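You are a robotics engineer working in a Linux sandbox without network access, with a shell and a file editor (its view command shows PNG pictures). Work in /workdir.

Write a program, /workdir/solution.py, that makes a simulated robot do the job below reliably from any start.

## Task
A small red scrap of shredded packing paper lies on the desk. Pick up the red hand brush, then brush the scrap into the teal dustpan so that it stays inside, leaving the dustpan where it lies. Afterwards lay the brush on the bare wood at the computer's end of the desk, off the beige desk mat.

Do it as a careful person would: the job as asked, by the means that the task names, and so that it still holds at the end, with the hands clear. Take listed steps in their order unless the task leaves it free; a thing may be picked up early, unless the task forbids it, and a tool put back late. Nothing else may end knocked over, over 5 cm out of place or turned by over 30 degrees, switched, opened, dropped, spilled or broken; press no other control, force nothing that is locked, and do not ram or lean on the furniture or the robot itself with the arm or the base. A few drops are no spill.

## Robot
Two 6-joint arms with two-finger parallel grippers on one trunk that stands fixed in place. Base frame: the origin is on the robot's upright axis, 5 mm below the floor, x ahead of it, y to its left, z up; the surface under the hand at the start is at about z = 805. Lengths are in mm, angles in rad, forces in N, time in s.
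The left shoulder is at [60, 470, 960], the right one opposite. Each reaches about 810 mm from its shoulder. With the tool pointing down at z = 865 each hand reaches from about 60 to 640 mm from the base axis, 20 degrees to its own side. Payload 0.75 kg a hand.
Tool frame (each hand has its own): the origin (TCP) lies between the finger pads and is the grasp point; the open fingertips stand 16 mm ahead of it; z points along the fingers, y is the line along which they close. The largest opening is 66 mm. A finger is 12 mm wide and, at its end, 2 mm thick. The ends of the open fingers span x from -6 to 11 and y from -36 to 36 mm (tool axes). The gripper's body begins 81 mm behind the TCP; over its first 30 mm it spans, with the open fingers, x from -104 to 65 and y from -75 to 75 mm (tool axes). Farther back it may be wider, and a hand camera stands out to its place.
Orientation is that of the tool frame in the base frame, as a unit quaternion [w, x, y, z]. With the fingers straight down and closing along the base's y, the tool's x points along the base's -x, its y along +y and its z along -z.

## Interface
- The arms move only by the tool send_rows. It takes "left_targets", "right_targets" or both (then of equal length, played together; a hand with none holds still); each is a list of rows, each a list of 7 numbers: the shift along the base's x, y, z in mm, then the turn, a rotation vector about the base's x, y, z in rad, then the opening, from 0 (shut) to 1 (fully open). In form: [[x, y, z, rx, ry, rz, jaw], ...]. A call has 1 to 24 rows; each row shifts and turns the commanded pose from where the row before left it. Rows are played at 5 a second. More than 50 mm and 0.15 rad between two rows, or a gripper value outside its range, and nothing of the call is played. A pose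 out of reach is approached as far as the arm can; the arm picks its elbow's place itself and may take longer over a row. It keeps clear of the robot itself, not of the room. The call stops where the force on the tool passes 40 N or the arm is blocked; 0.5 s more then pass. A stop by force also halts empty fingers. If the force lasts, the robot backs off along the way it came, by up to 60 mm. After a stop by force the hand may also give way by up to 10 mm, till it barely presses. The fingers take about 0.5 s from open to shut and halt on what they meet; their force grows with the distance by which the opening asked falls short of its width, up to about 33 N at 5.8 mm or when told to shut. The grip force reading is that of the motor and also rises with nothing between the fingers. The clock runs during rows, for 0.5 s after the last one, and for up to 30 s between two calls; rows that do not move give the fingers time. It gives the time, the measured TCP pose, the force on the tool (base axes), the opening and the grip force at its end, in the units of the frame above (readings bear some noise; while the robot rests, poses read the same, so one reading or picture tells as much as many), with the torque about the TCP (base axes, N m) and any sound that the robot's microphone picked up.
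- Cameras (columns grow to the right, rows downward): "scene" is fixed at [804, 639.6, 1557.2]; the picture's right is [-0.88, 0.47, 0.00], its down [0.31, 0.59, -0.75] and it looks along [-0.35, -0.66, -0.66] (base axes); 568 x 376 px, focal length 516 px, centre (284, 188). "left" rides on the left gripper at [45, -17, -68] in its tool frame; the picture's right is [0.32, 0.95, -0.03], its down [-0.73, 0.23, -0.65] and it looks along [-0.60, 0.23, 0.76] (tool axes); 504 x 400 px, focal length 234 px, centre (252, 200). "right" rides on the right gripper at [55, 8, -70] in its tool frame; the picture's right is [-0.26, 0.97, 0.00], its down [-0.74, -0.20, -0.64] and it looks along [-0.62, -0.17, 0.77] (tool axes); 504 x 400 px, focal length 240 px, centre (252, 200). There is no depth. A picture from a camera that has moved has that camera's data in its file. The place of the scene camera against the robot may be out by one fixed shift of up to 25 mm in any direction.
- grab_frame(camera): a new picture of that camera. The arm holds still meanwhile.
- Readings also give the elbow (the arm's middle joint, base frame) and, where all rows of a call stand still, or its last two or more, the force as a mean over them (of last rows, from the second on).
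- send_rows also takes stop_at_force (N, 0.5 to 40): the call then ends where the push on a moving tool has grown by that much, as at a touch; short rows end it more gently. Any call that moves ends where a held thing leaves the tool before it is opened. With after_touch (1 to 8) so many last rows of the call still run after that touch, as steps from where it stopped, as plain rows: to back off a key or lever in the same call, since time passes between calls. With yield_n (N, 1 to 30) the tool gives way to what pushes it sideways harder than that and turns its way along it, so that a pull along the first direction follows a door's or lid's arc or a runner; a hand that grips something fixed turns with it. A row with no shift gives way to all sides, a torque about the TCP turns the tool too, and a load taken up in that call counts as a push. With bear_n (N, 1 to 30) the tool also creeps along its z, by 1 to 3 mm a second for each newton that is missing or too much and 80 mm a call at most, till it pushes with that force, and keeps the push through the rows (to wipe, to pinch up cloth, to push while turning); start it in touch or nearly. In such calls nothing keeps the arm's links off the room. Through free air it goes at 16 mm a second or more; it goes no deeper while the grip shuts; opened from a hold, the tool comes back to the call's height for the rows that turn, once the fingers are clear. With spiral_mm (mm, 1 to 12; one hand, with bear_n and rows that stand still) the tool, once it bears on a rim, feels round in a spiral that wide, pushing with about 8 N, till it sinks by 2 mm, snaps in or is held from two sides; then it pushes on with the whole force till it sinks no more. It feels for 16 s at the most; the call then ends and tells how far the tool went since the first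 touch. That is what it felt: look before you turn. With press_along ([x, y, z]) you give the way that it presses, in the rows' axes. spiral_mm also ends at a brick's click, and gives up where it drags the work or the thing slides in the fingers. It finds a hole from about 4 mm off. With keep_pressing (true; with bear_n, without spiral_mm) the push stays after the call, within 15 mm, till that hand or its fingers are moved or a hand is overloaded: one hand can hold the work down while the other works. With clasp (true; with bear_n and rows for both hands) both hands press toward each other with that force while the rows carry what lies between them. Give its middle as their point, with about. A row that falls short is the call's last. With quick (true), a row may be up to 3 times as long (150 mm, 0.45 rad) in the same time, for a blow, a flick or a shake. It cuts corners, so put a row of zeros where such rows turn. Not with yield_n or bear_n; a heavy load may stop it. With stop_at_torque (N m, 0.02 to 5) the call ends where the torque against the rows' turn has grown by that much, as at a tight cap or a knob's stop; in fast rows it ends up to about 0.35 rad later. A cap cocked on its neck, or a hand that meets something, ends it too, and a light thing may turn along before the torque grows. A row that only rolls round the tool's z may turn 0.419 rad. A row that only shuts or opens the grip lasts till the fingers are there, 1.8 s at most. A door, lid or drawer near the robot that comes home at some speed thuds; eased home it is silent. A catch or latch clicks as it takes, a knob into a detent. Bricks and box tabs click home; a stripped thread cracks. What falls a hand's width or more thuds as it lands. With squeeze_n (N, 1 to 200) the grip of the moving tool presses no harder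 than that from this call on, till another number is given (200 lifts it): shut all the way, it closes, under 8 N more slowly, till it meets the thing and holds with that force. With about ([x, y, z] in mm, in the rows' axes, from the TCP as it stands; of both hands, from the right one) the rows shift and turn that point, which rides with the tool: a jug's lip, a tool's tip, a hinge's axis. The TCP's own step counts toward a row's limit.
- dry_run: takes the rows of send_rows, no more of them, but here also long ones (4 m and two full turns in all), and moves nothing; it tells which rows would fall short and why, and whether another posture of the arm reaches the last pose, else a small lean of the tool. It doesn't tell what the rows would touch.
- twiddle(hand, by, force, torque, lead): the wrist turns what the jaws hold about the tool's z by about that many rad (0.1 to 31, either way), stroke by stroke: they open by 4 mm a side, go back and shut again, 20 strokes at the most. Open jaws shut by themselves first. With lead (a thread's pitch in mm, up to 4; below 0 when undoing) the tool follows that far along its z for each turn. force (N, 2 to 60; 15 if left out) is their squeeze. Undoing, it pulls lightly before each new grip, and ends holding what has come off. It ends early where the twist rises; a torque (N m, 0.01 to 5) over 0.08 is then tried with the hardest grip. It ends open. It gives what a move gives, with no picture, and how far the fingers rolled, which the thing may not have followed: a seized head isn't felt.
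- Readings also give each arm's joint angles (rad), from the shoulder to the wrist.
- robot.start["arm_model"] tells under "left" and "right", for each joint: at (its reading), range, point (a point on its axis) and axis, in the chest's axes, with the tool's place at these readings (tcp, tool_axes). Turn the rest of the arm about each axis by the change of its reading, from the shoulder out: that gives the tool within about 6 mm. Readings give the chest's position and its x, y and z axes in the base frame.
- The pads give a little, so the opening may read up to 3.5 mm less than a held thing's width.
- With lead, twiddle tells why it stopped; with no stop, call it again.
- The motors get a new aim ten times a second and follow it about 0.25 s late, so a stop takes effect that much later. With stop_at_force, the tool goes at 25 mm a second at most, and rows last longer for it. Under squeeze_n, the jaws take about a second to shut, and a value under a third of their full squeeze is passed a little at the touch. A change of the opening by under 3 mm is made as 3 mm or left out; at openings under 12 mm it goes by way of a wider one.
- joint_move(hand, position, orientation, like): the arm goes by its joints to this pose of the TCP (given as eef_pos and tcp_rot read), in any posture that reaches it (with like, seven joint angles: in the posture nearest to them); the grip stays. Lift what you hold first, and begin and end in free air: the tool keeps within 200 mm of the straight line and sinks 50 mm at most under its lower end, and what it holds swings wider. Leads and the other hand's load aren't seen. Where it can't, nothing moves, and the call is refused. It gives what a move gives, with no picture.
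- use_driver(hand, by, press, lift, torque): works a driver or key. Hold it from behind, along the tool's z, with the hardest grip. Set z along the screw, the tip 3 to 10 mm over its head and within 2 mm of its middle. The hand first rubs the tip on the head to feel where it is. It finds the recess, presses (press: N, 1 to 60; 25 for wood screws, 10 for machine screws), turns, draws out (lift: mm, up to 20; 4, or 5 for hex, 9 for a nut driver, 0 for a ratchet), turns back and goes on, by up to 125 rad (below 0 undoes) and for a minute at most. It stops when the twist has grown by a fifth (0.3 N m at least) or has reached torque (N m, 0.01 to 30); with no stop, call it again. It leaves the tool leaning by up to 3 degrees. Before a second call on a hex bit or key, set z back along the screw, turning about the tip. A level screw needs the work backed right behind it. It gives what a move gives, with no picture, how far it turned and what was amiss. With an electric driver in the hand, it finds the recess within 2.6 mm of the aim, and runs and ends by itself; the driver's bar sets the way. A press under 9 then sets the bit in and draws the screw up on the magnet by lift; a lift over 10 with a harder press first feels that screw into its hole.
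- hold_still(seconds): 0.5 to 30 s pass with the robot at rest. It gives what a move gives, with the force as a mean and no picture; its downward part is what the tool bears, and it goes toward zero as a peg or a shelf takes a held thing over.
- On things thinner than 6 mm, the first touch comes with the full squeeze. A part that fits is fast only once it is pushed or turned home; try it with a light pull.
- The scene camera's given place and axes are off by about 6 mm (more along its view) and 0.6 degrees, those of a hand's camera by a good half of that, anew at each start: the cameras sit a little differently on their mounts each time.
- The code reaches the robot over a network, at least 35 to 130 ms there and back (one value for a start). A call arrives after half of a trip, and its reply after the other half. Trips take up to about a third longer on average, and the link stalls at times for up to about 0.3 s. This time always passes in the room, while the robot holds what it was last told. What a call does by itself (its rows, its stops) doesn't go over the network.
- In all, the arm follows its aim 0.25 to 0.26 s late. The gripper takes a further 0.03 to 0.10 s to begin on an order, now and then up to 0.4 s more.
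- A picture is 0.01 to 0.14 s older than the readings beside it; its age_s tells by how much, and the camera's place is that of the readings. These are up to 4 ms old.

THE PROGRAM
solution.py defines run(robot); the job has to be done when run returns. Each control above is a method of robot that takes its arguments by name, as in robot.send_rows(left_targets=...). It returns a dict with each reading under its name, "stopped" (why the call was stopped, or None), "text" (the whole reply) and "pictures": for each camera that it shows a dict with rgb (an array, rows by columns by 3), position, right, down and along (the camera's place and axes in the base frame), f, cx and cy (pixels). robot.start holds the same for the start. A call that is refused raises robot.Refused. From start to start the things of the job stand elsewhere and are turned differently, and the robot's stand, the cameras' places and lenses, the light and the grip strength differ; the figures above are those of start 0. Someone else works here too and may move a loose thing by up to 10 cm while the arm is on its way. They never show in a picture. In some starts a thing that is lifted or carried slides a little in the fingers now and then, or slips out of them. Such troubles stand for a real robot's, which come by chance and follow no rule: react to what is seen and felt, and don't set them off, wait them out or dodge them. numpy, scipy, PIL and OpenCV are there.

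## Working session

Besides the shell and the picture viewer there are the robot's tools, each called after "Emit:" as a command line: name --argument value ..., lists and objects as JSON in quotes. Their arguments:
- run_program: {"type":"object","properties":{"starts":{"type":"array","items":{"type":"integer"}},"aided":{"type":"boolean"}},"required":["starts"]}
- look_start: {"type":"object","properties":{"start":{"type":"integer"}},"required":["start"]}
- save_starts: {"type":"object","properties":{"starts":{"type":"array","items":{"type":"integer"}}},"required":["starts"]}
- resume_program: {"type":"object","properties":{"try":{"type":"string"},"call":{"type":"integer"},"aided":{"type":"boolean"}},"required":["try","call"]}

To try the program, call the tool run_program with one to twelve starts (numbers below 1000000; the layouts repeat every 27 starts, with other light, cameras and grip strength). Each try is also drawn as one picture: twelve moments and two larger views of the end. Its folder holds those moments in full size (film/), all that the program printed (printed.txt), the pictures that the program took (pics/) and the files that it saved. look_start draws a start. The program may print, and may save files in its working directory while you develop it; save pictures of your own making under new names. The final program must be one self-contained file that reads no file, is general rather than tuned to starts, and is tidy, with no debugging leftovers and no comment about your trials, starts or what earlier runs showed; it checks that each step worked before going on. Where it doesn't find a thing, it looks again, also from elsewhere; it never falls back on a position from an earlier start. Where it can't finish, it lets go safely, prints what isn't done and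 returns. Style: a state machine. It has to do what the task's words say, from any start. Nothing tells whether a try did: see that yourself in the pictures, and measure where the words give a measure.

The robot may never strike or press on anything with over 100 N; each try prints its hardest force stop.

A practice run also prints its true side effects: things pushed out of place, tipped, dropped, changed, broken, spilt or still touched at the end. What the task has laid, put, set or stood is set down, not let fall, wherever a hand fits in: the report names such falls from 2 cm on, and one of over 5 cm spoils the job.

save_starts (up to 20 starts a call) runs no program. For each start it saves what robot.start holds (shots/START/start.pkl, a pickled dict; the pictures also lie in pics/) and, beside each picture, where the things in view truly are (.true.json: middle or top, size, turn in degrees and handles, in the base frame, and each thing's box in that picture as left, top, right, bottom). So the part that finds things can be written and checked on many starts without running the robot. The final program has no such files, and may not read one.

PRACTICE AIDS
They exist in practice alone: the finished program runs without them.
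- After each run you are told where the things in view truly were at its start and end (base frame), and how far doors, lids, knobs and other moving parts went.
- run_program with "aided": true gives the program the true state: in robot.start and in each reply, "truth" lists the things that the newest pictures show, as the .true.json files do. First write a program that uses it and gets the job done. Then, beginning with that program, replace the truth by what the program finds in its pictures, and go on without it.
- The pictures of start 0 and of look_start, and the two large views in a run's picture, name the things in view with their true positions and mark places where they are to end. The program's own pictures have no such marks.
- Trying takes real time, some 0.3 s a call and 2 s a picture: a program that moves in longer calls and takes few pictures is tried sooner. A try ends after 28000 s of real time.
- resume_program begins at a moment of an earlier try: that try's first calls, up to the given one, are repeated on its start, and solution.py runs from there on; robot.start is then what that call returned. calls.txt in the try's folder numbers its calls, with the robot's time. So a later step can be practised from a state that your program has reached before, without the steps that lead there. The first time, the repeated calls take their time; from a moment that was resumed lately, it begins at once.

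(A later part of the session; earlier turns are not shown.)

```bash
cd /workdir; cat src/40_plan.py
```

```text
# ---------------------------------------------------------------- plans

# A stance of the held brush is (x, y, heading, pitch, lean), with x and y those of its tip.
# A style of stroke is (bearing from the heading, pitch and lean, each at its start and at its end;
# how far the scrap is to lie ahead of the tip; run-up; follow-through; risk). The scrap is
# pushed by the side of the bristles, pushed by their front, or drawn along under them.
STYLES = np.array(
    [(side * first, side * last, low, high, -side * lean, -side * (33 - lean / 2), ahead - 0.35 * max(88 - first, 0),
      22 if high == low else 17, 0.9 * high - 16, risk + pitch_risk + max(88 - first, 0) * high / 80 + (lean - 22) / 12)
     for side in (1, -1)
     for first, last, risk in ((66, 66, 0.8), (77, 77, 0), (88, 88, 0), (100, 100, 0), (112, 112, 0.5), (112, 88, 0.3),
                               (124, 100, 1.0))
     for low, high, ahead, pitch_risk in ((2.5, 2.5, -20, 0.2), (4, 4, -27, 0), (6.5, 6.5, -20, 0.1), (10, 10, -16, 0.4),
                                          (14, 14, -13, 1.0), (17, 17, -11, 2.5), (2.5, 9, -20, 0.5), (2.5, 14, -18, 1.0))
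     for lean in ((22, 32) if side < 0 and low < 5 else (22,))
     if first > 80 or high == low and (first > 70 or high < 5)]
    + [(angle, angle, pitch, pitch, 0, 0, 0, 16, -6, risk + pitch_risk)
       for angle, risk in ((-22, 1.6), (-15, 0.8), (-8, 0.6), (0, 0.5), (8, 0.6), (15, 0.8), (22, 1.6))
       for pitch, pitch_risk in ((12, 0), (18, 0.5))]
    + [(angle, angle, 22, 22, 0, 0, -12, 32, 0, 0.9 + abs(angle - 180) / 25) for angle in (155, 167, 180, 193, 205)])

BRISTLES = np.array([(x, y, 0) for x in (0, -8, -16, -24, -33, -43, -54, -66, -79, -93, -107, -121, -135, -150)
                     for y in (-13, 13)] + [(0, -4, 0), (0, 4, 0)], float)
STOCK = np.array([(x, side * y, z) for x, y, z in ((2, 13, 45), (2, 13, 60), (-20, 16, 45), (-45, 17, 45), (-75, 17, 45))
                  for side in (-1, 1)], float)
SPINE = np.array([(x, 0, z) for x in range(0, -280, -15) for z in (15, 50)], float)
GRIPPER = np.array([(x, side * y, z) for x, y, z in ((65, 55, -81), (-104, 75, -111)) for side in (-1, 1)], float)
FINGERS = np.array([(x, side * y, z) for x, y, z in ((2, 34, 16), (0, 50, -30), (72, 32, -57)) for side in (-1, 1)], float)
BULK = np.array([(0, 0, -20, 45), (0, 0, -110, 85), (-115, 0, -115, 60), (0, 0, -200, 60)], float)   # balls round a hand
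TILTS = np.arange(-10, 71, 10.0)

# The places, in the dustpan's frame, from one to another of which the scrap is swept.
STATIONS = np.array([(depth, side * across) for depth in (-75, -48, -32, -22, -15, 38, 84, 98, 115, 180, 255, 300, 380)
                     for across in (8, 24, 45, 66, 84, 100, 146, 160, 178) for side in (-1, 1)], float)


def hazard(room):
    """What little room costs, counted in strokes."""
    return 4 * np.exp(-np.maximum(room, -8) / 4) + np.maximum(-8 - room, 0)


def between(start, end, step):
    """Points from one to another, at most a step apart in each coordinate."""
    return np.linspace(start, end, int(np.max(np.abs(np.subtract(end, start)) / step)) + 2)


def course_of(start, end, count):
    """The stances of strokes. The pitch changes late, when the scrap is over the lip."""
    shares = np.linspace(np.zeros_like(start), 1, count)
    return start + (end - start) * shares ** [1, 1, 1, 1.5, 1]


def best_stance(places, angles, cost):
    place, angle = np.unravel_index(cost.argmin(), cost.shape)
    return np.r_[places[place, 0], angles[angle]]


def aimed(rotation, mount, spot, height, column=0.0, row=-0.35):
    """Tool poses at a height over a spot that put it at a place in the picture, given in focal lengths."""
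    sight = np.stack(np.broadcast_arrays(column, row, 1.0), -1) @ mount[:3, :3].T
    lens, ray = rotation @ mount[:3, 3], (rotation @ sight[..., None])[..., 0]
    return frame(rotation, spot + ray * ((height + lens[..., 2]) / np.minimum(ray[..., 2], -0.1))[..., None] - lens)


def pushed_lie(lie, heading, sideways, distance):
    """The scrap's bearing after a push. It turns to lie along the bristles, unless their side clamps it end on."""
    push = heading + 90 * sideways
    off = wrap(2 * (lie - push)) / 2
    turned = 2 * np.degrees(np.arctan(np.clip(np.tan(np.radians(off / 2)) * np.exp(distance / 17), -1, 1)))
    return push + np.where(sideways & (np.abs(off) < 35), off, turned)


@dataclass
class Stroke:
    """One stroke, or many in arrays."""

    scrap: np.ndarray
    target: np.ndarray
    start: np.ndarray
    end: np.ndarray
    slant: float    # of its way from the heading
    lie: float      # the bearing in which it leaves the scrap
    risk: float
    lead_in = ()    # the stances that bring the scrap along the lip to the start

    def __getitem__(self, index):
        return Stroke(*(field[index] for field in vars(self).values()))


class Planner:
    """Finds strokes that lead the scrap into the dustpan, and ways for the brush between them."""

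    FREE_MAT = 105      # farther onto the mat stands the mouse
    DEPTH = 115         # to which the scrap is swept into the dustpan

    def __init__(self, world):
        self.world = world
        self.failures = []
        self.at_least = np.zeros(len(STATIONS))     # the cost from each station on, by earlier searches

    def placed(self, place, angles, points):
        """Points of the brush at stances, with their heights over the desk."""
        tip = np.concatenate([place, self.world.floor(place)[..., None]], -1)
        return tip[..., None, :] + points @ np.swapaxes(attitude(*np.moveaxis(angles, -1, 0)), -1, -2)

    def hand_risks(self, place, angles):
        """The risk to the hand at stances, for each tilt that it can take about the hinge."""
        world = self.world
        tcp = self.placed(place, angles, world["grip"][None])
        axes = attitude(angles[..., :1], -TILTS, angles[..., 2:]) @ DOWN
        corners = tcp[..., None, :] + GRIPPER @ np.swapaxes(axes, -1, -2)
        low = corners[..., :2, :]
        under = (low[..., 2] - 17, world.plate_room(low) - 35, pan_room(world.in_pan(low), low[..., 2]) - 20,
                 np.maximum(world.mat.room(low) + self.FREE_MAT, low[..., 2] - 50))
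        rooms = (*world.arms["left"].rooms(tcp + [0, 0, world.desk], axes[..., 2]), np.min(under, (0, -1)),
                 np.max([world.mat.room(tcp) + self.FREE_MAT - 30, 210 - world.front.room(tcp), tcp[..., 2] - 80], 0),
                 world.plate_room(tcp) - 40, world.back.room(corners).min(-1) - world.OVERHANG)
        return sum(map(hazard, rooms)) + ((TILTS - 20) / 80) ** 2

    def hand(self, stance):
        """The pose of the left tool that gives the brush a stance."""
        risks = self.hand_risks(stance[:2], stance[2:])
        tilt = np.average(TILTS, weights=np.exp((risks.min() - risks) / 0.05))
        rotation = attitude(*stance[2:]) @ attitude(0, -stance[3] - tilt) @ DOWN
        return raised(frame(rotation, self.placed(stance[:2], stance[2:], self.world["grip"][None])[0]), self.world.desk)

    def risk(self, place, angles, slant=0.0):
        """The risk of stances: to strike something, to leave the desk or to be out of reach.

        Bristles that move at a slant to the brush trail, and so ride a little way up the
        dustpan's walls. If they also move backward, they only do so where the walls are low.
        """
        world = self.world
        body = self.placed(place, angles, np.vstack([BRISTLES, STOCK]))
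        depth, across = np.moveaxis(world.in_pan(place), -1, 0)
        # The bristles bend only sideways, so end on they would catch the lip and shove the dustpan.
        lip = np.maximum(np.maximum(np.abs(depth) - 12, np.abs(across) - 130),
                         np.abs(wrap(angles[..., 0] - world["pan"][2])) - 44)
        bristle, local = np.arange(body.shape[-2]) < len(BRISTLES), world.in_pan(body)
        slant = np.abs(slant)[..., None]
        ride = (bristle & (80 < slant) & (slant < 130)) * np.clip(33 - 0.25 * local[..., 0], 9, 15)
        ride *= (slant < 95) | (local[..., 0] < 80)
        give = 12 * np.sin(np.radians(angles[..., :1])) ** 2 * bristle
        rooms = (pan_room(local, body[..., 2] + 3 + ride).min(-1) - 4, (world.box_room(body) + give).min(-1), lip,
                 world.front.room(place) - 14, world.end.room(place) - 14, world.plate_room(body).min(-1) - 6,
                 np.maximum(world.mat.room(body) + self.FREE_MAT, 2 * (body[..., 2] - 40)).min(-1))
        return sum(map(hazard, rooms)) + self.hand_risks(place, angles).min(-1)

    def heel_room(self, places, angles):
        """How high the rear bristles stay over the dustpan's ramp."""
        bristles = self.placed(places, angles, BRISTLES[10:28:2] * [1, 0, 0])
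        return (bristles[..., 2] - pan_floor(self.world.in_pan(bristles))).min(-1)

    def scrap_costs(self, start, ends):
        """What straight ways for the scrap cost, the brush aside."""
        world = self.world
        points, distance = np.linspace(start, ends, 60)[2:], length(ends - start)
        local = world.in_pan(points)
        rooms = (pan_room(local, 0) - 14, world.front.room(points) - 22, world.end.room(points) - 22,
                 world.mat.room(points) - 15, world.box_room(points) - 4, world.box_room(points, yielding=True) - 18)
        slant = wrap(bearing((ends - start).T) - world["pan"][2])
        cost = 1 + distance / 400 + sum(map(hazard, rooms)).max(0) + crosses_lip(local[0], local[-1]) * (slant / 60) ** 2
        through_wall = (np.diff(pan_floor(local) > 0, axis=0) & (local[1:, :, 0] > 12)).any(0)
        return np.where((distance > 10) & (distance < 300) & ~through_wall, cost, np.inf)

    def candidates(self, scrap, targets):
        """Strokes of all styles to the targets, with their risk of losing the scrap, and the numbers of their targets."""
        course = bearing((targets - scrap.place).T)
        headings = wrap(course[:, None] - STYLES[:, 0])
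        number, style = np.nonzero((headings > -115) & (headings < 30))
        first, last, low, high, lean, last_lean, ahead, run_up, through, risk = STYLES[style].T
        heading, way, target = headings[number, style], direction(course[number]), targets[number]
        distance = length(target - scrap.place)
        lie = pushed_lie(bearing(scrap.half), heading, lean != 0, distance)
        lead = np.where(pan_floor(self.world.in_pan(target)) > 0, -3, 12 * np.abs((direction(lie) * way).sum(1)))
        start, end = (np.c_[scrap.place + way * progress[:, None] - ahead[:, None] * direction(turned), turned, *tilts]
                      for progress, turned, *tilts in ((-run_up - scrap.extent(way), heading, low, lean),
                                                       (distance + through - lead, heading + first - last, high, last_lean)))
        cramped = np.maximum(4 - self.world.box_room(self.placed(start[:, :2], start[:, 2:], STOCK)).min(1), 0) * (heading < -50)
        start[:, :2] += cramped[:, None] * direction(heading - 90)
        drift = np.tan(np.radians(np.maximum(np.abs(first) - 15, 0) * (np.abs(first) < 45))) * distance
        end_on = (lean == 0) & (scrap.extent(direction(heading + 90)) < 8)
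        risk = risk * (0.6 + distance / 250) + (drift / 8) ** 2 + (cramped / 6) ** 2 + 1.5 * end_on
        for place, failure in self.failures:
            if length(place - scrap.place) < 30:
                risk += 1.5 * np.exp(-length((start - failure.start)[:, 2:] / [20, 10, 20]) - np.abs(failure.slant - first) / 40)
        return Stroke(np.broadcast_to(scrap.place, target.shape), target, start, end, first, lie, risk), number

    def lies_badly(self, lie, heading):
        """Whether a scrap that lies so would jam at the lip: before a brush that goes heel first, it has to lead with one end."""
        inward = wrap(heading - self.world["pan"][2])
        angle = np.sign(inward) * (lie - self.world["pan"][2] - 90) % 180
        return (np.abs(inward) > 90) & ((angle < 14) | (angle > 128))

    def ramp_risk(self, scrap, strokes):
        """What the dustpan's ramp adds to the risk of strokes.

        Its lip is a small step, over which the scrap is rolled by a low brush that lies nearly
        along it. End on, the bristles would catch the lip or the top of the ramp.
        """
        axis, before = self.world["pan"][2], self.world.in_pan(scrap.place)
        heading, pitch, lean = strokes.start[:, 2:].T
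        lie = pushed_lie(bearing(scrap.half), heading, lean != 0, max(-before[0] - scrap.extent(direction(axis)), 0))
        skew = np.maximum(np.abs(wrap(heading - axis)) - 90, 0)
        at_lip = (0.4 * np.maximum(pitch - 4, 0) + pitch * skew / 70 + np.maximum(skew - 25, 0) ** 2 / 60
                  + 3 * self.lies_badly(lie, heading))
        after = self.world.in_pan(strokes.target)
        end_on = (lean == 0) * (pan_floor(after) > 0) * (2.5 + 6 * (np.abs(strokes.slant) > 90))
        return np.where(crosses_lip(before, after), at_lip + 2 * end_on, 3 * (strokes.end[:, 3] > pitch) + end_on)

    def strokes(self, scrap, targets):
        """The best strokes to the targets. Gives the target's number, whether the scrap will lie badly, and the stroke."""
        strokes, number = self.candidates(scrap, targets)
        heading, _, lean = strokes.start[:, 2:].T
        depth, across = self.world.in_pan(strokes.target).T
        outcome = 2 * number + (self.lies_badly(strokes.lie, heading) & (depth < 0) & (np.abs(across) < 110))
        places, angles = np.split(course_of(strokes.start, strokes.end, 14), [2], -1)
        strokes.risk += self.ramp_risk(scrap, strokes)
        order = np.lexsort((strokes.risk + self.risk(places[[0, 6, -1]], angles[[0, 6, -1]], strokes.slant).max(0), outcome))
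        promising = order[np.arange(len(order)) - np.searchsorted(outcome[order], outcome[order]) < 8]
        strokes, outcome, places, angles = strokes[promising], outcome[promising], places[:, promising], angles[:, promising]
        on_heel = (self.heel_room(places, angles) < -4.5).mean(0)
        strokes.risk += self.risk(places, angles, strokes.slant).max(0) + 4 * on_heel
        for kind in np.unique(outcome):
            yield kind // 2, kind % 2, strokes[np.where(outcome == kind, strokes.risk, np.inf).argmin()]

    def behind_pan(self, places):
        """Whether places lie along the lip of a dustpan that faces away, or just short of its left corner."""
        depth, across = np.moveaxis(self.world.in_pan(places), -1, 0)
        return self.world.faces_away & (depth > -42) & (depth < 4) & (across > -172) & (across < 70)

    def round_corner(self, scrap):
        """The stroke for a scrap behind the dustpan, where there is no room to set the brush down.

        The side of the bristles pushes the scrap past the corner. The tip runs on along
        the lip while the brush turns about the low end of the wall, and then sweeps inward.
        """
        world = self.world

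        def stance(depth, across, angle, pitch, lean):
            return np.r_[world.from_pan([depth, across]), wrap(world["pan"][2] + 90 + angle), pitch, lean]
< truncated lines 243-287 >
...adly] = cost
                scrap = Scrap(nodes[node], 12 * direction(chain[-1].lie))
            if self.behind_pan(scrap.place):
                stroke = self.round_corner(scrap)
                heapq.heappush(queue, (cost + 1.5 + stroke.risk, next(count), cost + 1.5 + stroke.risk, goals.argmax(), 0, chain + [stroke]))
            outlook = np.where(settled[:, 0] < np.inf, np.inf, ways[node] + to_go)
            useful = np.flatnonzero(outlook < outlook.min() + 7)
            for k, badly, stroke in self.strokes(scrap, nodes[useful]) if len(useful) else ():
                total = cost + ways[node, useful[k]] + stroke.risk
                heapq.heappush(queue, (total + at_least[useful[k]], next(count), total, useful[k], badly, chain + [stroke]))
        raise Trouble("no stroke leads into the dustpan")

    def straightening(self, start):
        """Upright stances before a stroke in which bent front bristles spring straight: on the heel, or to and fro."""
        upright = np.r_[start[:4], 0]
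        drawn_back = upright - np.r_[14 * direction(start[2]), 0, 0, 0]
        for stances in ([np.r_[start[:3], -1, 0]], [drawn_back, upright] * 3, [upright]):
            if self.risk(stances[0][:2], stances[0][2:]) < self.risk(start[:2], start[2:]) + 1.5 and \
                    self.heel_room(stances[0][:2], stances[0][2:]) > -4:
                return stances
        return []

    def legs(self, stroke, shift):
        """The stances of a stroke whose start is shifted, in legs that are short along the lip and where the bristles climb it."""
        start = stroke.start if stroke.lead_in else stroke.start + shift
        stances = course_of(start, stroke.end, len(between(start, stroke.end, 2)))
        local = self.world.in_pan(stances[:, :2] - stroke.end[:2] + stroke.target)
        halts = [(local[5:, 0] < depth).sum() for depth in (9, 20, 33, 50) if crosses_lip(local[0], local[-1]) and depth < local[-1, 0] - 8]
        return [stance[None] for stance in (*stroke.lead_in, start)] + [leg[::-8][::-1] for leg in np.split(stances[5:], halts) if len(leg)]

    def withdrawal(self, stroke):
        """The stances after a stroke that free the scrap and then draw the tip back to let the camera see it."""
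        end = stroke.end
        back, heelward = (np.r_[direction(way), 0, 0, 0] for way in (bearing(stroke.scrap - stroke.target), end[2] + 180))
        options = []
        for distance, retreat, steeper, share in itertools.product((22, 32, 45, 60), (0, 50 * bool(end[4])), (0, 6, 14), (-1.25, 0, 1)):
            free = np.r_[end[:3], end[3] + steeper, share * end[4]] + distance * back
            stances = np.vstack([np.linspace(end, free, 3)[1], np.linspace(free, free + retreat * heelward, 4)])
            risks = self.risk(stances[:, :2], stances[:, 2:]) + 3 * self.hooks(stances[:, :2], stances[:, 2:])
            options.append((risks.mean() + risks[-1] + 0.4 * share + steeper / 50 + 12 / distance + max(80 - distance - retreat, 0) / 15,
                            stances[[1, -1]]))
        return min(options, key=lambda option: option[0])[1]

    def hooks(self, place, angles):
        """Whether the bristles may hook behind the top of the ramp. Sideways they slide over it, if low or leaning toward the lip."""
        heading, pitch, lean = np.moveaxis(angles, -1, 0)
        depth, across = np.moveaxis(self.world.in_pan(place), -1, 0)
        inward = wrap(heading - self.world["pan"][2])
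        slides = ((pitch <= 6) | (-lean * np.sin(np.radians(inward)) > 19)) & (np.abs(inward) < 100)
        return (depth > 0) & (depth < 65) & (np.abs(across) < 122) & ~slides | (self.heel_room(place, angles) < 1)

    def drag_risk(self, place, angles, scrap):
        """The risk of stances on the way from one stroke to the next."""
        world = self.world
        bristles = self.placed(place, angles, BRISTLES)
        scrap_room = np.maximum(length(bristles[..., :2] - scrap.place) - 16, 3 * (bristles[..., 2] - 12)).min(-1)
        return (3 * self.risk(place, angles) + hazard(scrap_room / 2) + 10 * self.hooks(place, angles) + np.abs(angles[..., 1]) / 200
                + np.maximum(5 - world.mat.room(place), 0) / 20 + np.maximum(80 - world.front.room(place), 0) / 100)

    def trapped(self, start, goal):
        """Whether the brush has to leave a dustpan that faces away, in which its tip would hook behind the ramp."""
        depth, across = self.world.in_pan(np.array([start, goal])).T
        inside = (depth > 36) & (depth < 200) & (np.abs(across) < 122)
        return inside[0] and not inside[1] and self.world.faces_away

    def over_wall(self, scrap):
        """Stances that draw the brush backward over the dustpan's side wall, so steeply that a light pull lifts its tip."""
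        def stances(depth, heading):
            brink = self.world.from_pan([depth, -85])
            return np.array([[*brink - way * direction(heading), heading, pitch, 0] for way, pitch in ((0, 50), (98, 50), (104, 14))])

        def cost(choice):
            way = np.linspace(*stances(*choice)[:2], 8)
            return (self.hand_risks(way[0, :2], way[0, 2:]).min() + hazard(length(way[:, :2] - scrap.place).min() - 30)
                    + choice[0] / 50 + choice[1] / 30)

        return stances(*min(itertools.product((70, 100, 130), range(-85, -34, 5)), key=cost))

    def steadying(self, scrap, stances):
        """The pose of the right tool in which its fingertips stand on the dustpan's floor while the brush moves, after its risk."""
        world, arm, radii = self.world, self.world.arms["right"], BULK[:, 3]
        spots = world.from_pan(list(itertools.product((85, 115, 145, 165), range(-70, 71, 20))))
        turns, tilts = np.meshgrid((-30, 0, 30), np.arange(0, 31, 6.0))
        rotations = attitude(bearing(spots.mean(0) - arm.shoulder[:2]) + turns.ravel(), -tilts.ravel()) @ DOWN
        tools = np.array([frame(axes, np.r_[spot, 5] - 16 * axes[:, 2]) for spot in spots for axes in rotations])
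        parts, bulk = apply(tools, FINGERS), apply(tools, BULK[:, :3])
        brush = self.placed(stances[:, :2], stances[:, 2:], SPINE).reshape(-1, 3)
        left = apply(np.array([raised(self.hand(stance), -world.desk) for stance in stances]), BULK[:, :3])
        rooms = (np.min(arm.rooms(tools[:, :3, 3] + [0, 0, world.desk], tools[:, :3, 2]), 0) - 10,
                 length(parts[:, :2, :2] - scrap.place).min(1) - 25, pan_room(world.in_pan(parts), parts[..., 2]).min(1) - 12,
                 length(parts[:, :, None] - brush).min((1, 2)) - 35, (world.back.room(bulk) - world.OVERHANG - radii).min(1),
                 (world.end.room(bulk) + 60 - radii).min(1),
                 (length(bulk[:, None, :, None] - left[:, None]) - radii - radii[:, None]).min((1, 2, 3)))
        risks = sum(hazard(room) + hazard(room / 4) / 20 for room in rooms)
        return risks.min(), raised(tools[risks.argmin()], world.desk)

    def transfer(self, start, goal, scrap):
        """Stances that drag the brush from one to another, round the scrap and the dustpan's walls."""
        world = self.world
        corners = np.array([start[:2], goal[:2], world.from_pan([0, 0])]) - goal[:2]
        xs, ys = (goal[k] + 10 * np.arange(corners[:, k].min() // 10 - 8, corners[:, k].max() // 10 + 10) for k in (0, 1))
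        headings = np.arange(goal[2] % 10 - 120, 30, 10)
        places = np.stack(np.meshgrid(xs, ys, indexing="ij"), -1)
        outward = 28 * np.sign(np.sin(np.radians(world["pan"][2] - start[2])))
        layers = [(max(start[3], 4), start[4]), goal[3:], (5, 0), (14, 0), (26, 0), (14, outward), (26, outward)]
        angles = np.array([[(heading, *layer) for layer in layers] for heading in headings])
        cost = np.stack([self.drag_risk(places[:, :, None], fan, scrap) for fan in angles], 2)
        node, last = ((*(np.abs(ticks - value).argmin() for ticks, value in zip((xs, ys, headings), stance)), layer)
                      for layer, stance in enumerate((start, goal)))
        steps = 0.25 * length((np.stack(np.indices((3, 3, 3)), -1) - 1) * [1, 1, 1.5])
        switch = 0.8
        to_go = np.full(cost.shape, np.inf)
        to_go[last] = 0
        for _ in range(300):
            stepped = ndimage.grey_erosion(to_go, structure=-steps[..., None], mode="nearest")
            better = cost + np.minimum(stepped, to_go.min(-1, keepdims=True) + switch)
            if not (better < np.minimum(to_go, to_go[node])).any():
                break
            to_go = np.minimum(to_go, better)
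        padded, path = np.pad(to_go, 1, constant_values=np.inf)[..., 1:], [start]
        while node != last:
            if len(path) > 300:
                raise Trouble("there is no way for the brush")
            x, y, heading, layer = node
            around = padded[x:x + 3, y:y + 3, heading:heading + 3, layer] + steps
            if around.min() < to_go[x, y, heading].min() + switch:
                node = (*np.add(node[:3], np.unravel_index(around.argmin(), around.shape)) - 1, layer)
            else:
                node = (x, y, heading, to_go[x, y, heading].argmin())
            path.append(np.r_[places[node[:2]], angles[node[2:]]])
        return [*ndimage.uniform_filter1d(np.array(path), 3, axis=0, mode="nearest")[1:-1], goal]

    def aside(self, stance, suspects, lens):
        """A stance on open wood in which the brush is well out of the lines from a camera to some places."""
        world = self.world
        ticks = np.arange(-240, 241, 20.0)
        places = stance[:2] + np.stack(np.meshgrid(ticks, ticks), -1).reshape(-1, 1, 2)
        angles = np.array([(heading, 0, 0) for heading in np.arange(-100, 21, 10.0)])
        spine = self.placed(places, angles, SPINE[:22:4])[..., None, :2]
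        sight = np.linspace(suspects, (suspects + lens[:2]) / 2, 4).reshape(-1, 2)
        rooms = (length(spine - sight).min((-2, -1)) - 40, world.front.room(places) - 80, world.end.room(places) - 80,
                 world.box_room(places) - 80, world.mat.room(places) - 30, pan_room(world.in_pan(places), 0) - 30)
        cost = (3 * self.risk(places, angles) + sum(hazard(room / 3) for room in rooms)
                + length(places - stance[:2]) / 300 + np.abs(angles[:, 0] + 80) / 40)
        return best_stance(places, angles, cost)

    def resting_place(self):
        """The stance on the bare wood in which the brush is best clear of everything."""
        world = self.world
        ticks = np.arange(-330, 331, 10.0)
        places = world.from_pan([105, 0]) + np.stack(np.meshgrid(ticks, ticks), -1).reshape(-1, 1, 2)
        angles = np.array([(heading, 0, 0) for heading in np.arange(-105, 21, 3.0)])
        body = self.placed(places, angles, np.linspace([0, 0, 0], [-278, 0, 0], 12))
        local = world.in_pan(body)
        ramp = length(local - np.clip(local, [0, -122], [200, 122]))
        rooms = (np.minimum(pan_room(local, 0), ramp) - 24, world.mat.room(body) - 40, world.front.room(body) - 35,
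                 world.end.room(body) - 45, world.back.room(body) - 40, world.box_room(body) - 35)
        cost = sum(hazard(room.min(-1) / 2) for room in rooms) + self.hand_risks(places, angles).min(-1)
        return best_stance(places, angles, cost)

    def view_costs(self, tools, spot, mount, stance, left_tools, shunned):
        """What it costs to look at a spot from poses of the right tool.

        The left tool will pass through the given poses and leave the brush in that stance.
        The camera keeps away from the shunned places.
        """
        world, arm, radii = self.world, self.world.arms["right"], BULK[:, 3]
        cameras, bulk, now = tools @ mount, apply(tools, BULK[:, :3]), apply(world.tool("right", arm.aim), BULK[:, :3])
        lenses = cameras[:, :3, 3]
        brush = self.placed(stance[:2], stance[2:], SPINE) + [0, 0, world.desk]
        left = apply(np.array(left_tools), BULK[:, :3])

        def gap(points, balls):
            return (length(points[..., None, :] - balls) - radii).min(-1)

        wanted = np.vstack([spot, apply(world.pose("pan"), SHAPES["pan"][0][1]), brush[1:20:2]])
        points = apply(np.linalg.inv(cameras), wanted)
        x, y = np.moveaxis(points[..., :2] / np.maximum(points[..., 2:], 10), -1, 0)
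        rays = points @ mount[:3, :3].T
        by_fingers = mount[:3, 3] + rays * (9 - mount[0, 3]) / np.minimum(rays[..., :1], -1)
        margin = np.min([0.95 - np.abs(x), 0.75 - np.abs(y),
                         np.maximum(by_fingers[..., 2] - 25, 2 * (24 - np.abs(by_fingers[..., 1]))) / 150], 0)
        rise = np.arange(8, 200, 8.0)
        sight = spot + rise[:, None] * ((lenses - spot) / (lenses - spot)[:, 2:])[:, None]
        free = np.min([pan_room(world.in_pan(sight), rise).min(1), gap(sight, left[-1]).min(1),
                       length(sight[:, :12, None] - brush).min((1, 2)) - 20], 0)
        on_the_way = (gap(np.linspace(now, bulk, 5), left[0]) - radii).min(2)
        rooms = (np.min(arm.rooms(tools[:, :3, 3], tools[:, :3, 2]), 0) - 12,
                 (world.end.room(bulk) + 45 - radii).min(1), (world.back.room(bulk) - world.OVERHANG - radii).min(1),
                 (bulk[..., 2] - radii).min(1) - world.desk - 125, bulk[:, -1, 0] - arm.shoulder[0] - 40,
                 on_the_way[1:].min(0) - np.minimum(on_the_way[0] - 10, 20),
                 np.min([gap(bulk, balls) - radii for balls in left], (0, 2)) - 20)
        cost = 5 * sum(map(hazard, rooms)) + hazard(np.maximum(free / 2, -2)) + hazard(np.maximum(60 * margin[:, 0], -4))
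        cost += 2 * (length(lenses - spot) ** 2 / (lenses - spot)[:, 2] / 400) ** 2 + 3 * (margin[:, 1:] < 0).mean(1)
        way = length(bulk - now).max(1)
        return cost + 0.3 * (way > 1) + way / 400 + sum(4 * np.exp(-length(lenses - place) / 60) for place in shunned)

    def viewpoints(self, place, mount, *around):
        """Poses of the right tool from which its camera sees a place, the best first."""
        spot, chance = np.r_[place, self.world.desk], np.random.default_rng(0)
        low, high = np.array([(-120, 110), (-50, 50), (-45, 45), (190, 300), (-0.55, 0.55), (-0.6, 0.2)]).T

        def rated(settings):
            tools = aimed(attitude(*settings.T[:3]) @ DOWN, mount, spot, *settings.T[3:])
            return tools, self.view_costs(tools, spot, mount, *around)

        settings = chance.uniform(low, high, (2500, 6))
        settings = settings[rated(settings)[1].argsort()[:20]]
        for spread in (0.12, 0.06, 0.03):
            variants = np.clip(settings + spread * (high - low) * chance.normal(size=(25, 20, 6)), low, high)
            variants[0] = settings
            settings = variants[rated(variants.reshape(-1, 6))[1].reshape(25, 20).argmin(0), range(20)]
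        tools = np.concatenate([[self.world.tool("right", self.world.arms["right"].aim)], rated(settings)[0]])
        return tools[self.view_costs(tools, spot, mount, *around).argsort()]
```

```bash
cd /workdir; sed -n 238,292p src/40_plan.py; cat dev/tw.py; cat dev/e10.py
```

```text
        """
        world = self.world

        def stance(depth, across, angle, pitch, lean):
            return np.r_[world.from_pan([depth, across]), wrap(world["pan"][2] + 90 + angle), pitch, lean]

        def angle_at(across):
            return np.interp(across, [-121, -107, -89, -66, -42], [76, 58, 42, 30, 18])

        def strain(choice):
            reach = self.hand_risks(*np.split(stance(-26, last, choice[0], 3, choice[1]), [2])).min()
            return reach / 2 + max(choice[0] - 20, 0) ** 2 / 60 + (choice[1] - 22) / 8

        rear, front = sorted(world.in_pan(scrap.place + [scrap.half, -scrap.half]), key=lambda end: end[1])
        first, last, steepest = min(rear[1] - 26, -160), max(rear[1] + 32, -42), angle_at(rear[1] - 15)
        least, lean = min(itertools.product(range(18, 50), (22, 29)), key=strain)
        wanted = min(rear[0] - 4, front[0] + 4) - 5 - 10 * np.cos(np.radians(steepest))
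        limit = 11 - world.box_room(world.from_pan([0, rear[1]]), yielding=True)
        line = max(min(wanted, -27), limit)
        way = [stance(np.interp(across, [rear[1] + 30, rear[1] + 90], [line, -25]), across, np.clip(angle_at(across), least, max(steepest, least)),
                      3, np.interp(across, [-89, -42], [22, lean])) for across in [first, *between(-121, last, 16)]]
        end = stance(95, np.clip(45, last, last + 55), max(least, 33), np.clip(7 - last / 7, 6, 13), 17)
        # A scrap that points inward turns crosswise as it is pushed, and must still clear the corner.
        swing = np.interp(front[0] - rear[0], [6, 12, 25], [0, 13, 0]) * np.clip((-122 - front[1]) / 10, 0, 1)
        short = [depth for depth, across in np.linspace(rear, front, 9) if across < -121]
        risk = 1 + strain((least, lean)) + hazard(wanted - limit + 6) + hazard(-1 - swing - max(short, default=-50))
        stroke = Stroke(scrap.place, end[:2] + 17 * direction(end[2] - 155), way[-1], end, -88, end[2], risk)
        stroke.lead_in = way[:-1]
        return stroke

    def route(self, scrap):
        """The cheapest chain of strokes that ends in the dustpan, with its cost."""
        nodes, (depth, across) = self.world.from_pan(STATIONS), STATIONS.T
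        goals = (depth > 80) & (depth <= self.DEPTH) & (np.abs(across) < 80)
        shallow = np.where(goals, (self.DEPTH - depth) / 40 + (across / 60) ** 2, pan_floor(STATIONS) > 0)
        ways = np.array([self.scrap_costs(start, nodes) + shallow for start in [*nodes, scrap.place]])
        to_go = np.where(goals, 0, np.where(self.behind_pan(nodes), 2.5, np.inf))
        for _ in range(8):
            to_go = np.minimum(to_go, (ways[:-1] + 0.8 + to_go).min(1))
        at_least = np.maximum(to_go, self.at_least)
        settled, queue, count = np.full((len(nodes), 2), np.inf), [(0, 0, 0, -1, 0, [])], itertools.count(1)
        while queue:
            _, _, cost, node, badly, chain = heapq.heappop(queue)
            if chain:
                if goals[node]:
                    self.at_least = np.maximum(self.at_least, cost - settled[:, 0] - 1)
                    return cost, chain
                if settled[node, :badly + 1].min() < np.inf:
                    continue
                settled[node, badly] = cost
                scrap = Scrap(nodes[node], 12 * direction(chain[-1].lie))
            if self.behind_pan(scrap.place):
                stroke = self.round_corner(scrap)
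                heapq.heappush(queue, (cost + 1.5 + stroke.risk, next(count), cost + 1.5 + stroke.risk, goals.argmax(), 0, chain + [stroke]))
            outlook = np.where(settled[:, 0] < np.inf, np.inf, ways[node] + to_go)
"worlds from truth, and plan drawings"
from rl import *
from truth import truth,start
def world(s):
    T=truth(s);r=Rb();r.start=start(s);arms={h:Arm(r,h) for h in('left','right')};w=World(arms)
    D=T['standing desk right end_top'];a=D['yaw']+90;o=np.array(D['top'][:2]);ex,ey=direction([a,a+90])
    w.reset('desk',D['top'][2]);P=true_pan(T);w.reset('pan',[*P[:2,3],bearing(P[:,0])]);B=true_brush(T);w.reset('brush',[*B[:2,3],bearing(B[:,0]),2])
    w.front=Edge(ex,o@ex-262);w.mat=Edge(-ey,-o@ey-220);w.back=Edge(-ex,-o@ex-245);w.end=Edge(ey,o@ey-215)
    w.box=Edge(-ex,-o@ex-254);w.flank=Edge(-ey,-o@ey+88)
    if 'keycap box' in T:
        b=T['keycap box'];c=np.array(b['centre'][:2]);e=direction([b['yaw'],b['yaw']-90]);w.box=Edge(e[1],c@e[1]+82);w.flank=Edge(e[0],c@e[0]+100)
    w.reset('grip',[-253,0,64,0,0]);S=T['paper shred']
    return w,Scrap(np.array(S['centre'][:2]),12*direction(S['yaw']))
F=lambda p:(int(400-p[1]),int(850-p[0]))
def sketch(w):
    im=np.full((750,800,3),255,np.uint8)
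    for e in(w.front,w.mat,w.box,w.end):
        c=e.inward*e.offset;t=e.inward[::-1]*[1,-1]*2000;cv2.line(im,F(c-t),F(c+t),(0,0,0),1)
    for l in([[0,122],[205,122],[205,-122],[0,-122]],[[205,12],[342,12],[342,-12],[205,-12]]): cv2.polylines(im,[np.array([F(p) for p in w.from_pan(l)])],False,(0,150,150),3)
    cv2.polylines(im,[np.array([F(p) for p in w.from_pan([[0,122],[0,-122]])])],False,(0,150,150),1)
    return im
def stance(im,c,col): cv2.line(im,F(c[:2]),F(c[:2]-150*direction(c[2])),col,2);cv2.line(im,F(c[:2]),F(c[:2]-253*direction(c[2])),col,1)
from tw import *
import time
ims=[];ss=list(map(int,sys.argv[1:])) or list(range(27))
for s in ss:
    w,S=world(s);p=Planner(w)
    t=time.time();c,ch=p.route(S);im=sketch(w)
    print(s,'%.1f %.1fs'%(c,time.time()-t),w.in_pan(S.place).round(),*['| %sphi%d/%d h%d p%d-%d r%.1f >%d,%d a%d'%('C '*bool(k.lead_in),k.slant,round(k.slant+k.start[2]-k.end[2]),k.start[2],k.start[3],k.end[3],k.risk,*w.in_pan(k.target).round(),(k.lie-w['pan'][2])%180) for k in ch])
    for k in ch: stance(im,k.start,(0,180,0));stance(im,k.end,(0,0,255));cv2.arrowedLine(im,F(k.scrap),F(k.target),(255,0,0),2)
    ims.append(im)
mont(ims,'/workdir/dev/m.png',min(7,len(ss)),.35 if len(ss)>8 else .6,ss)
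```

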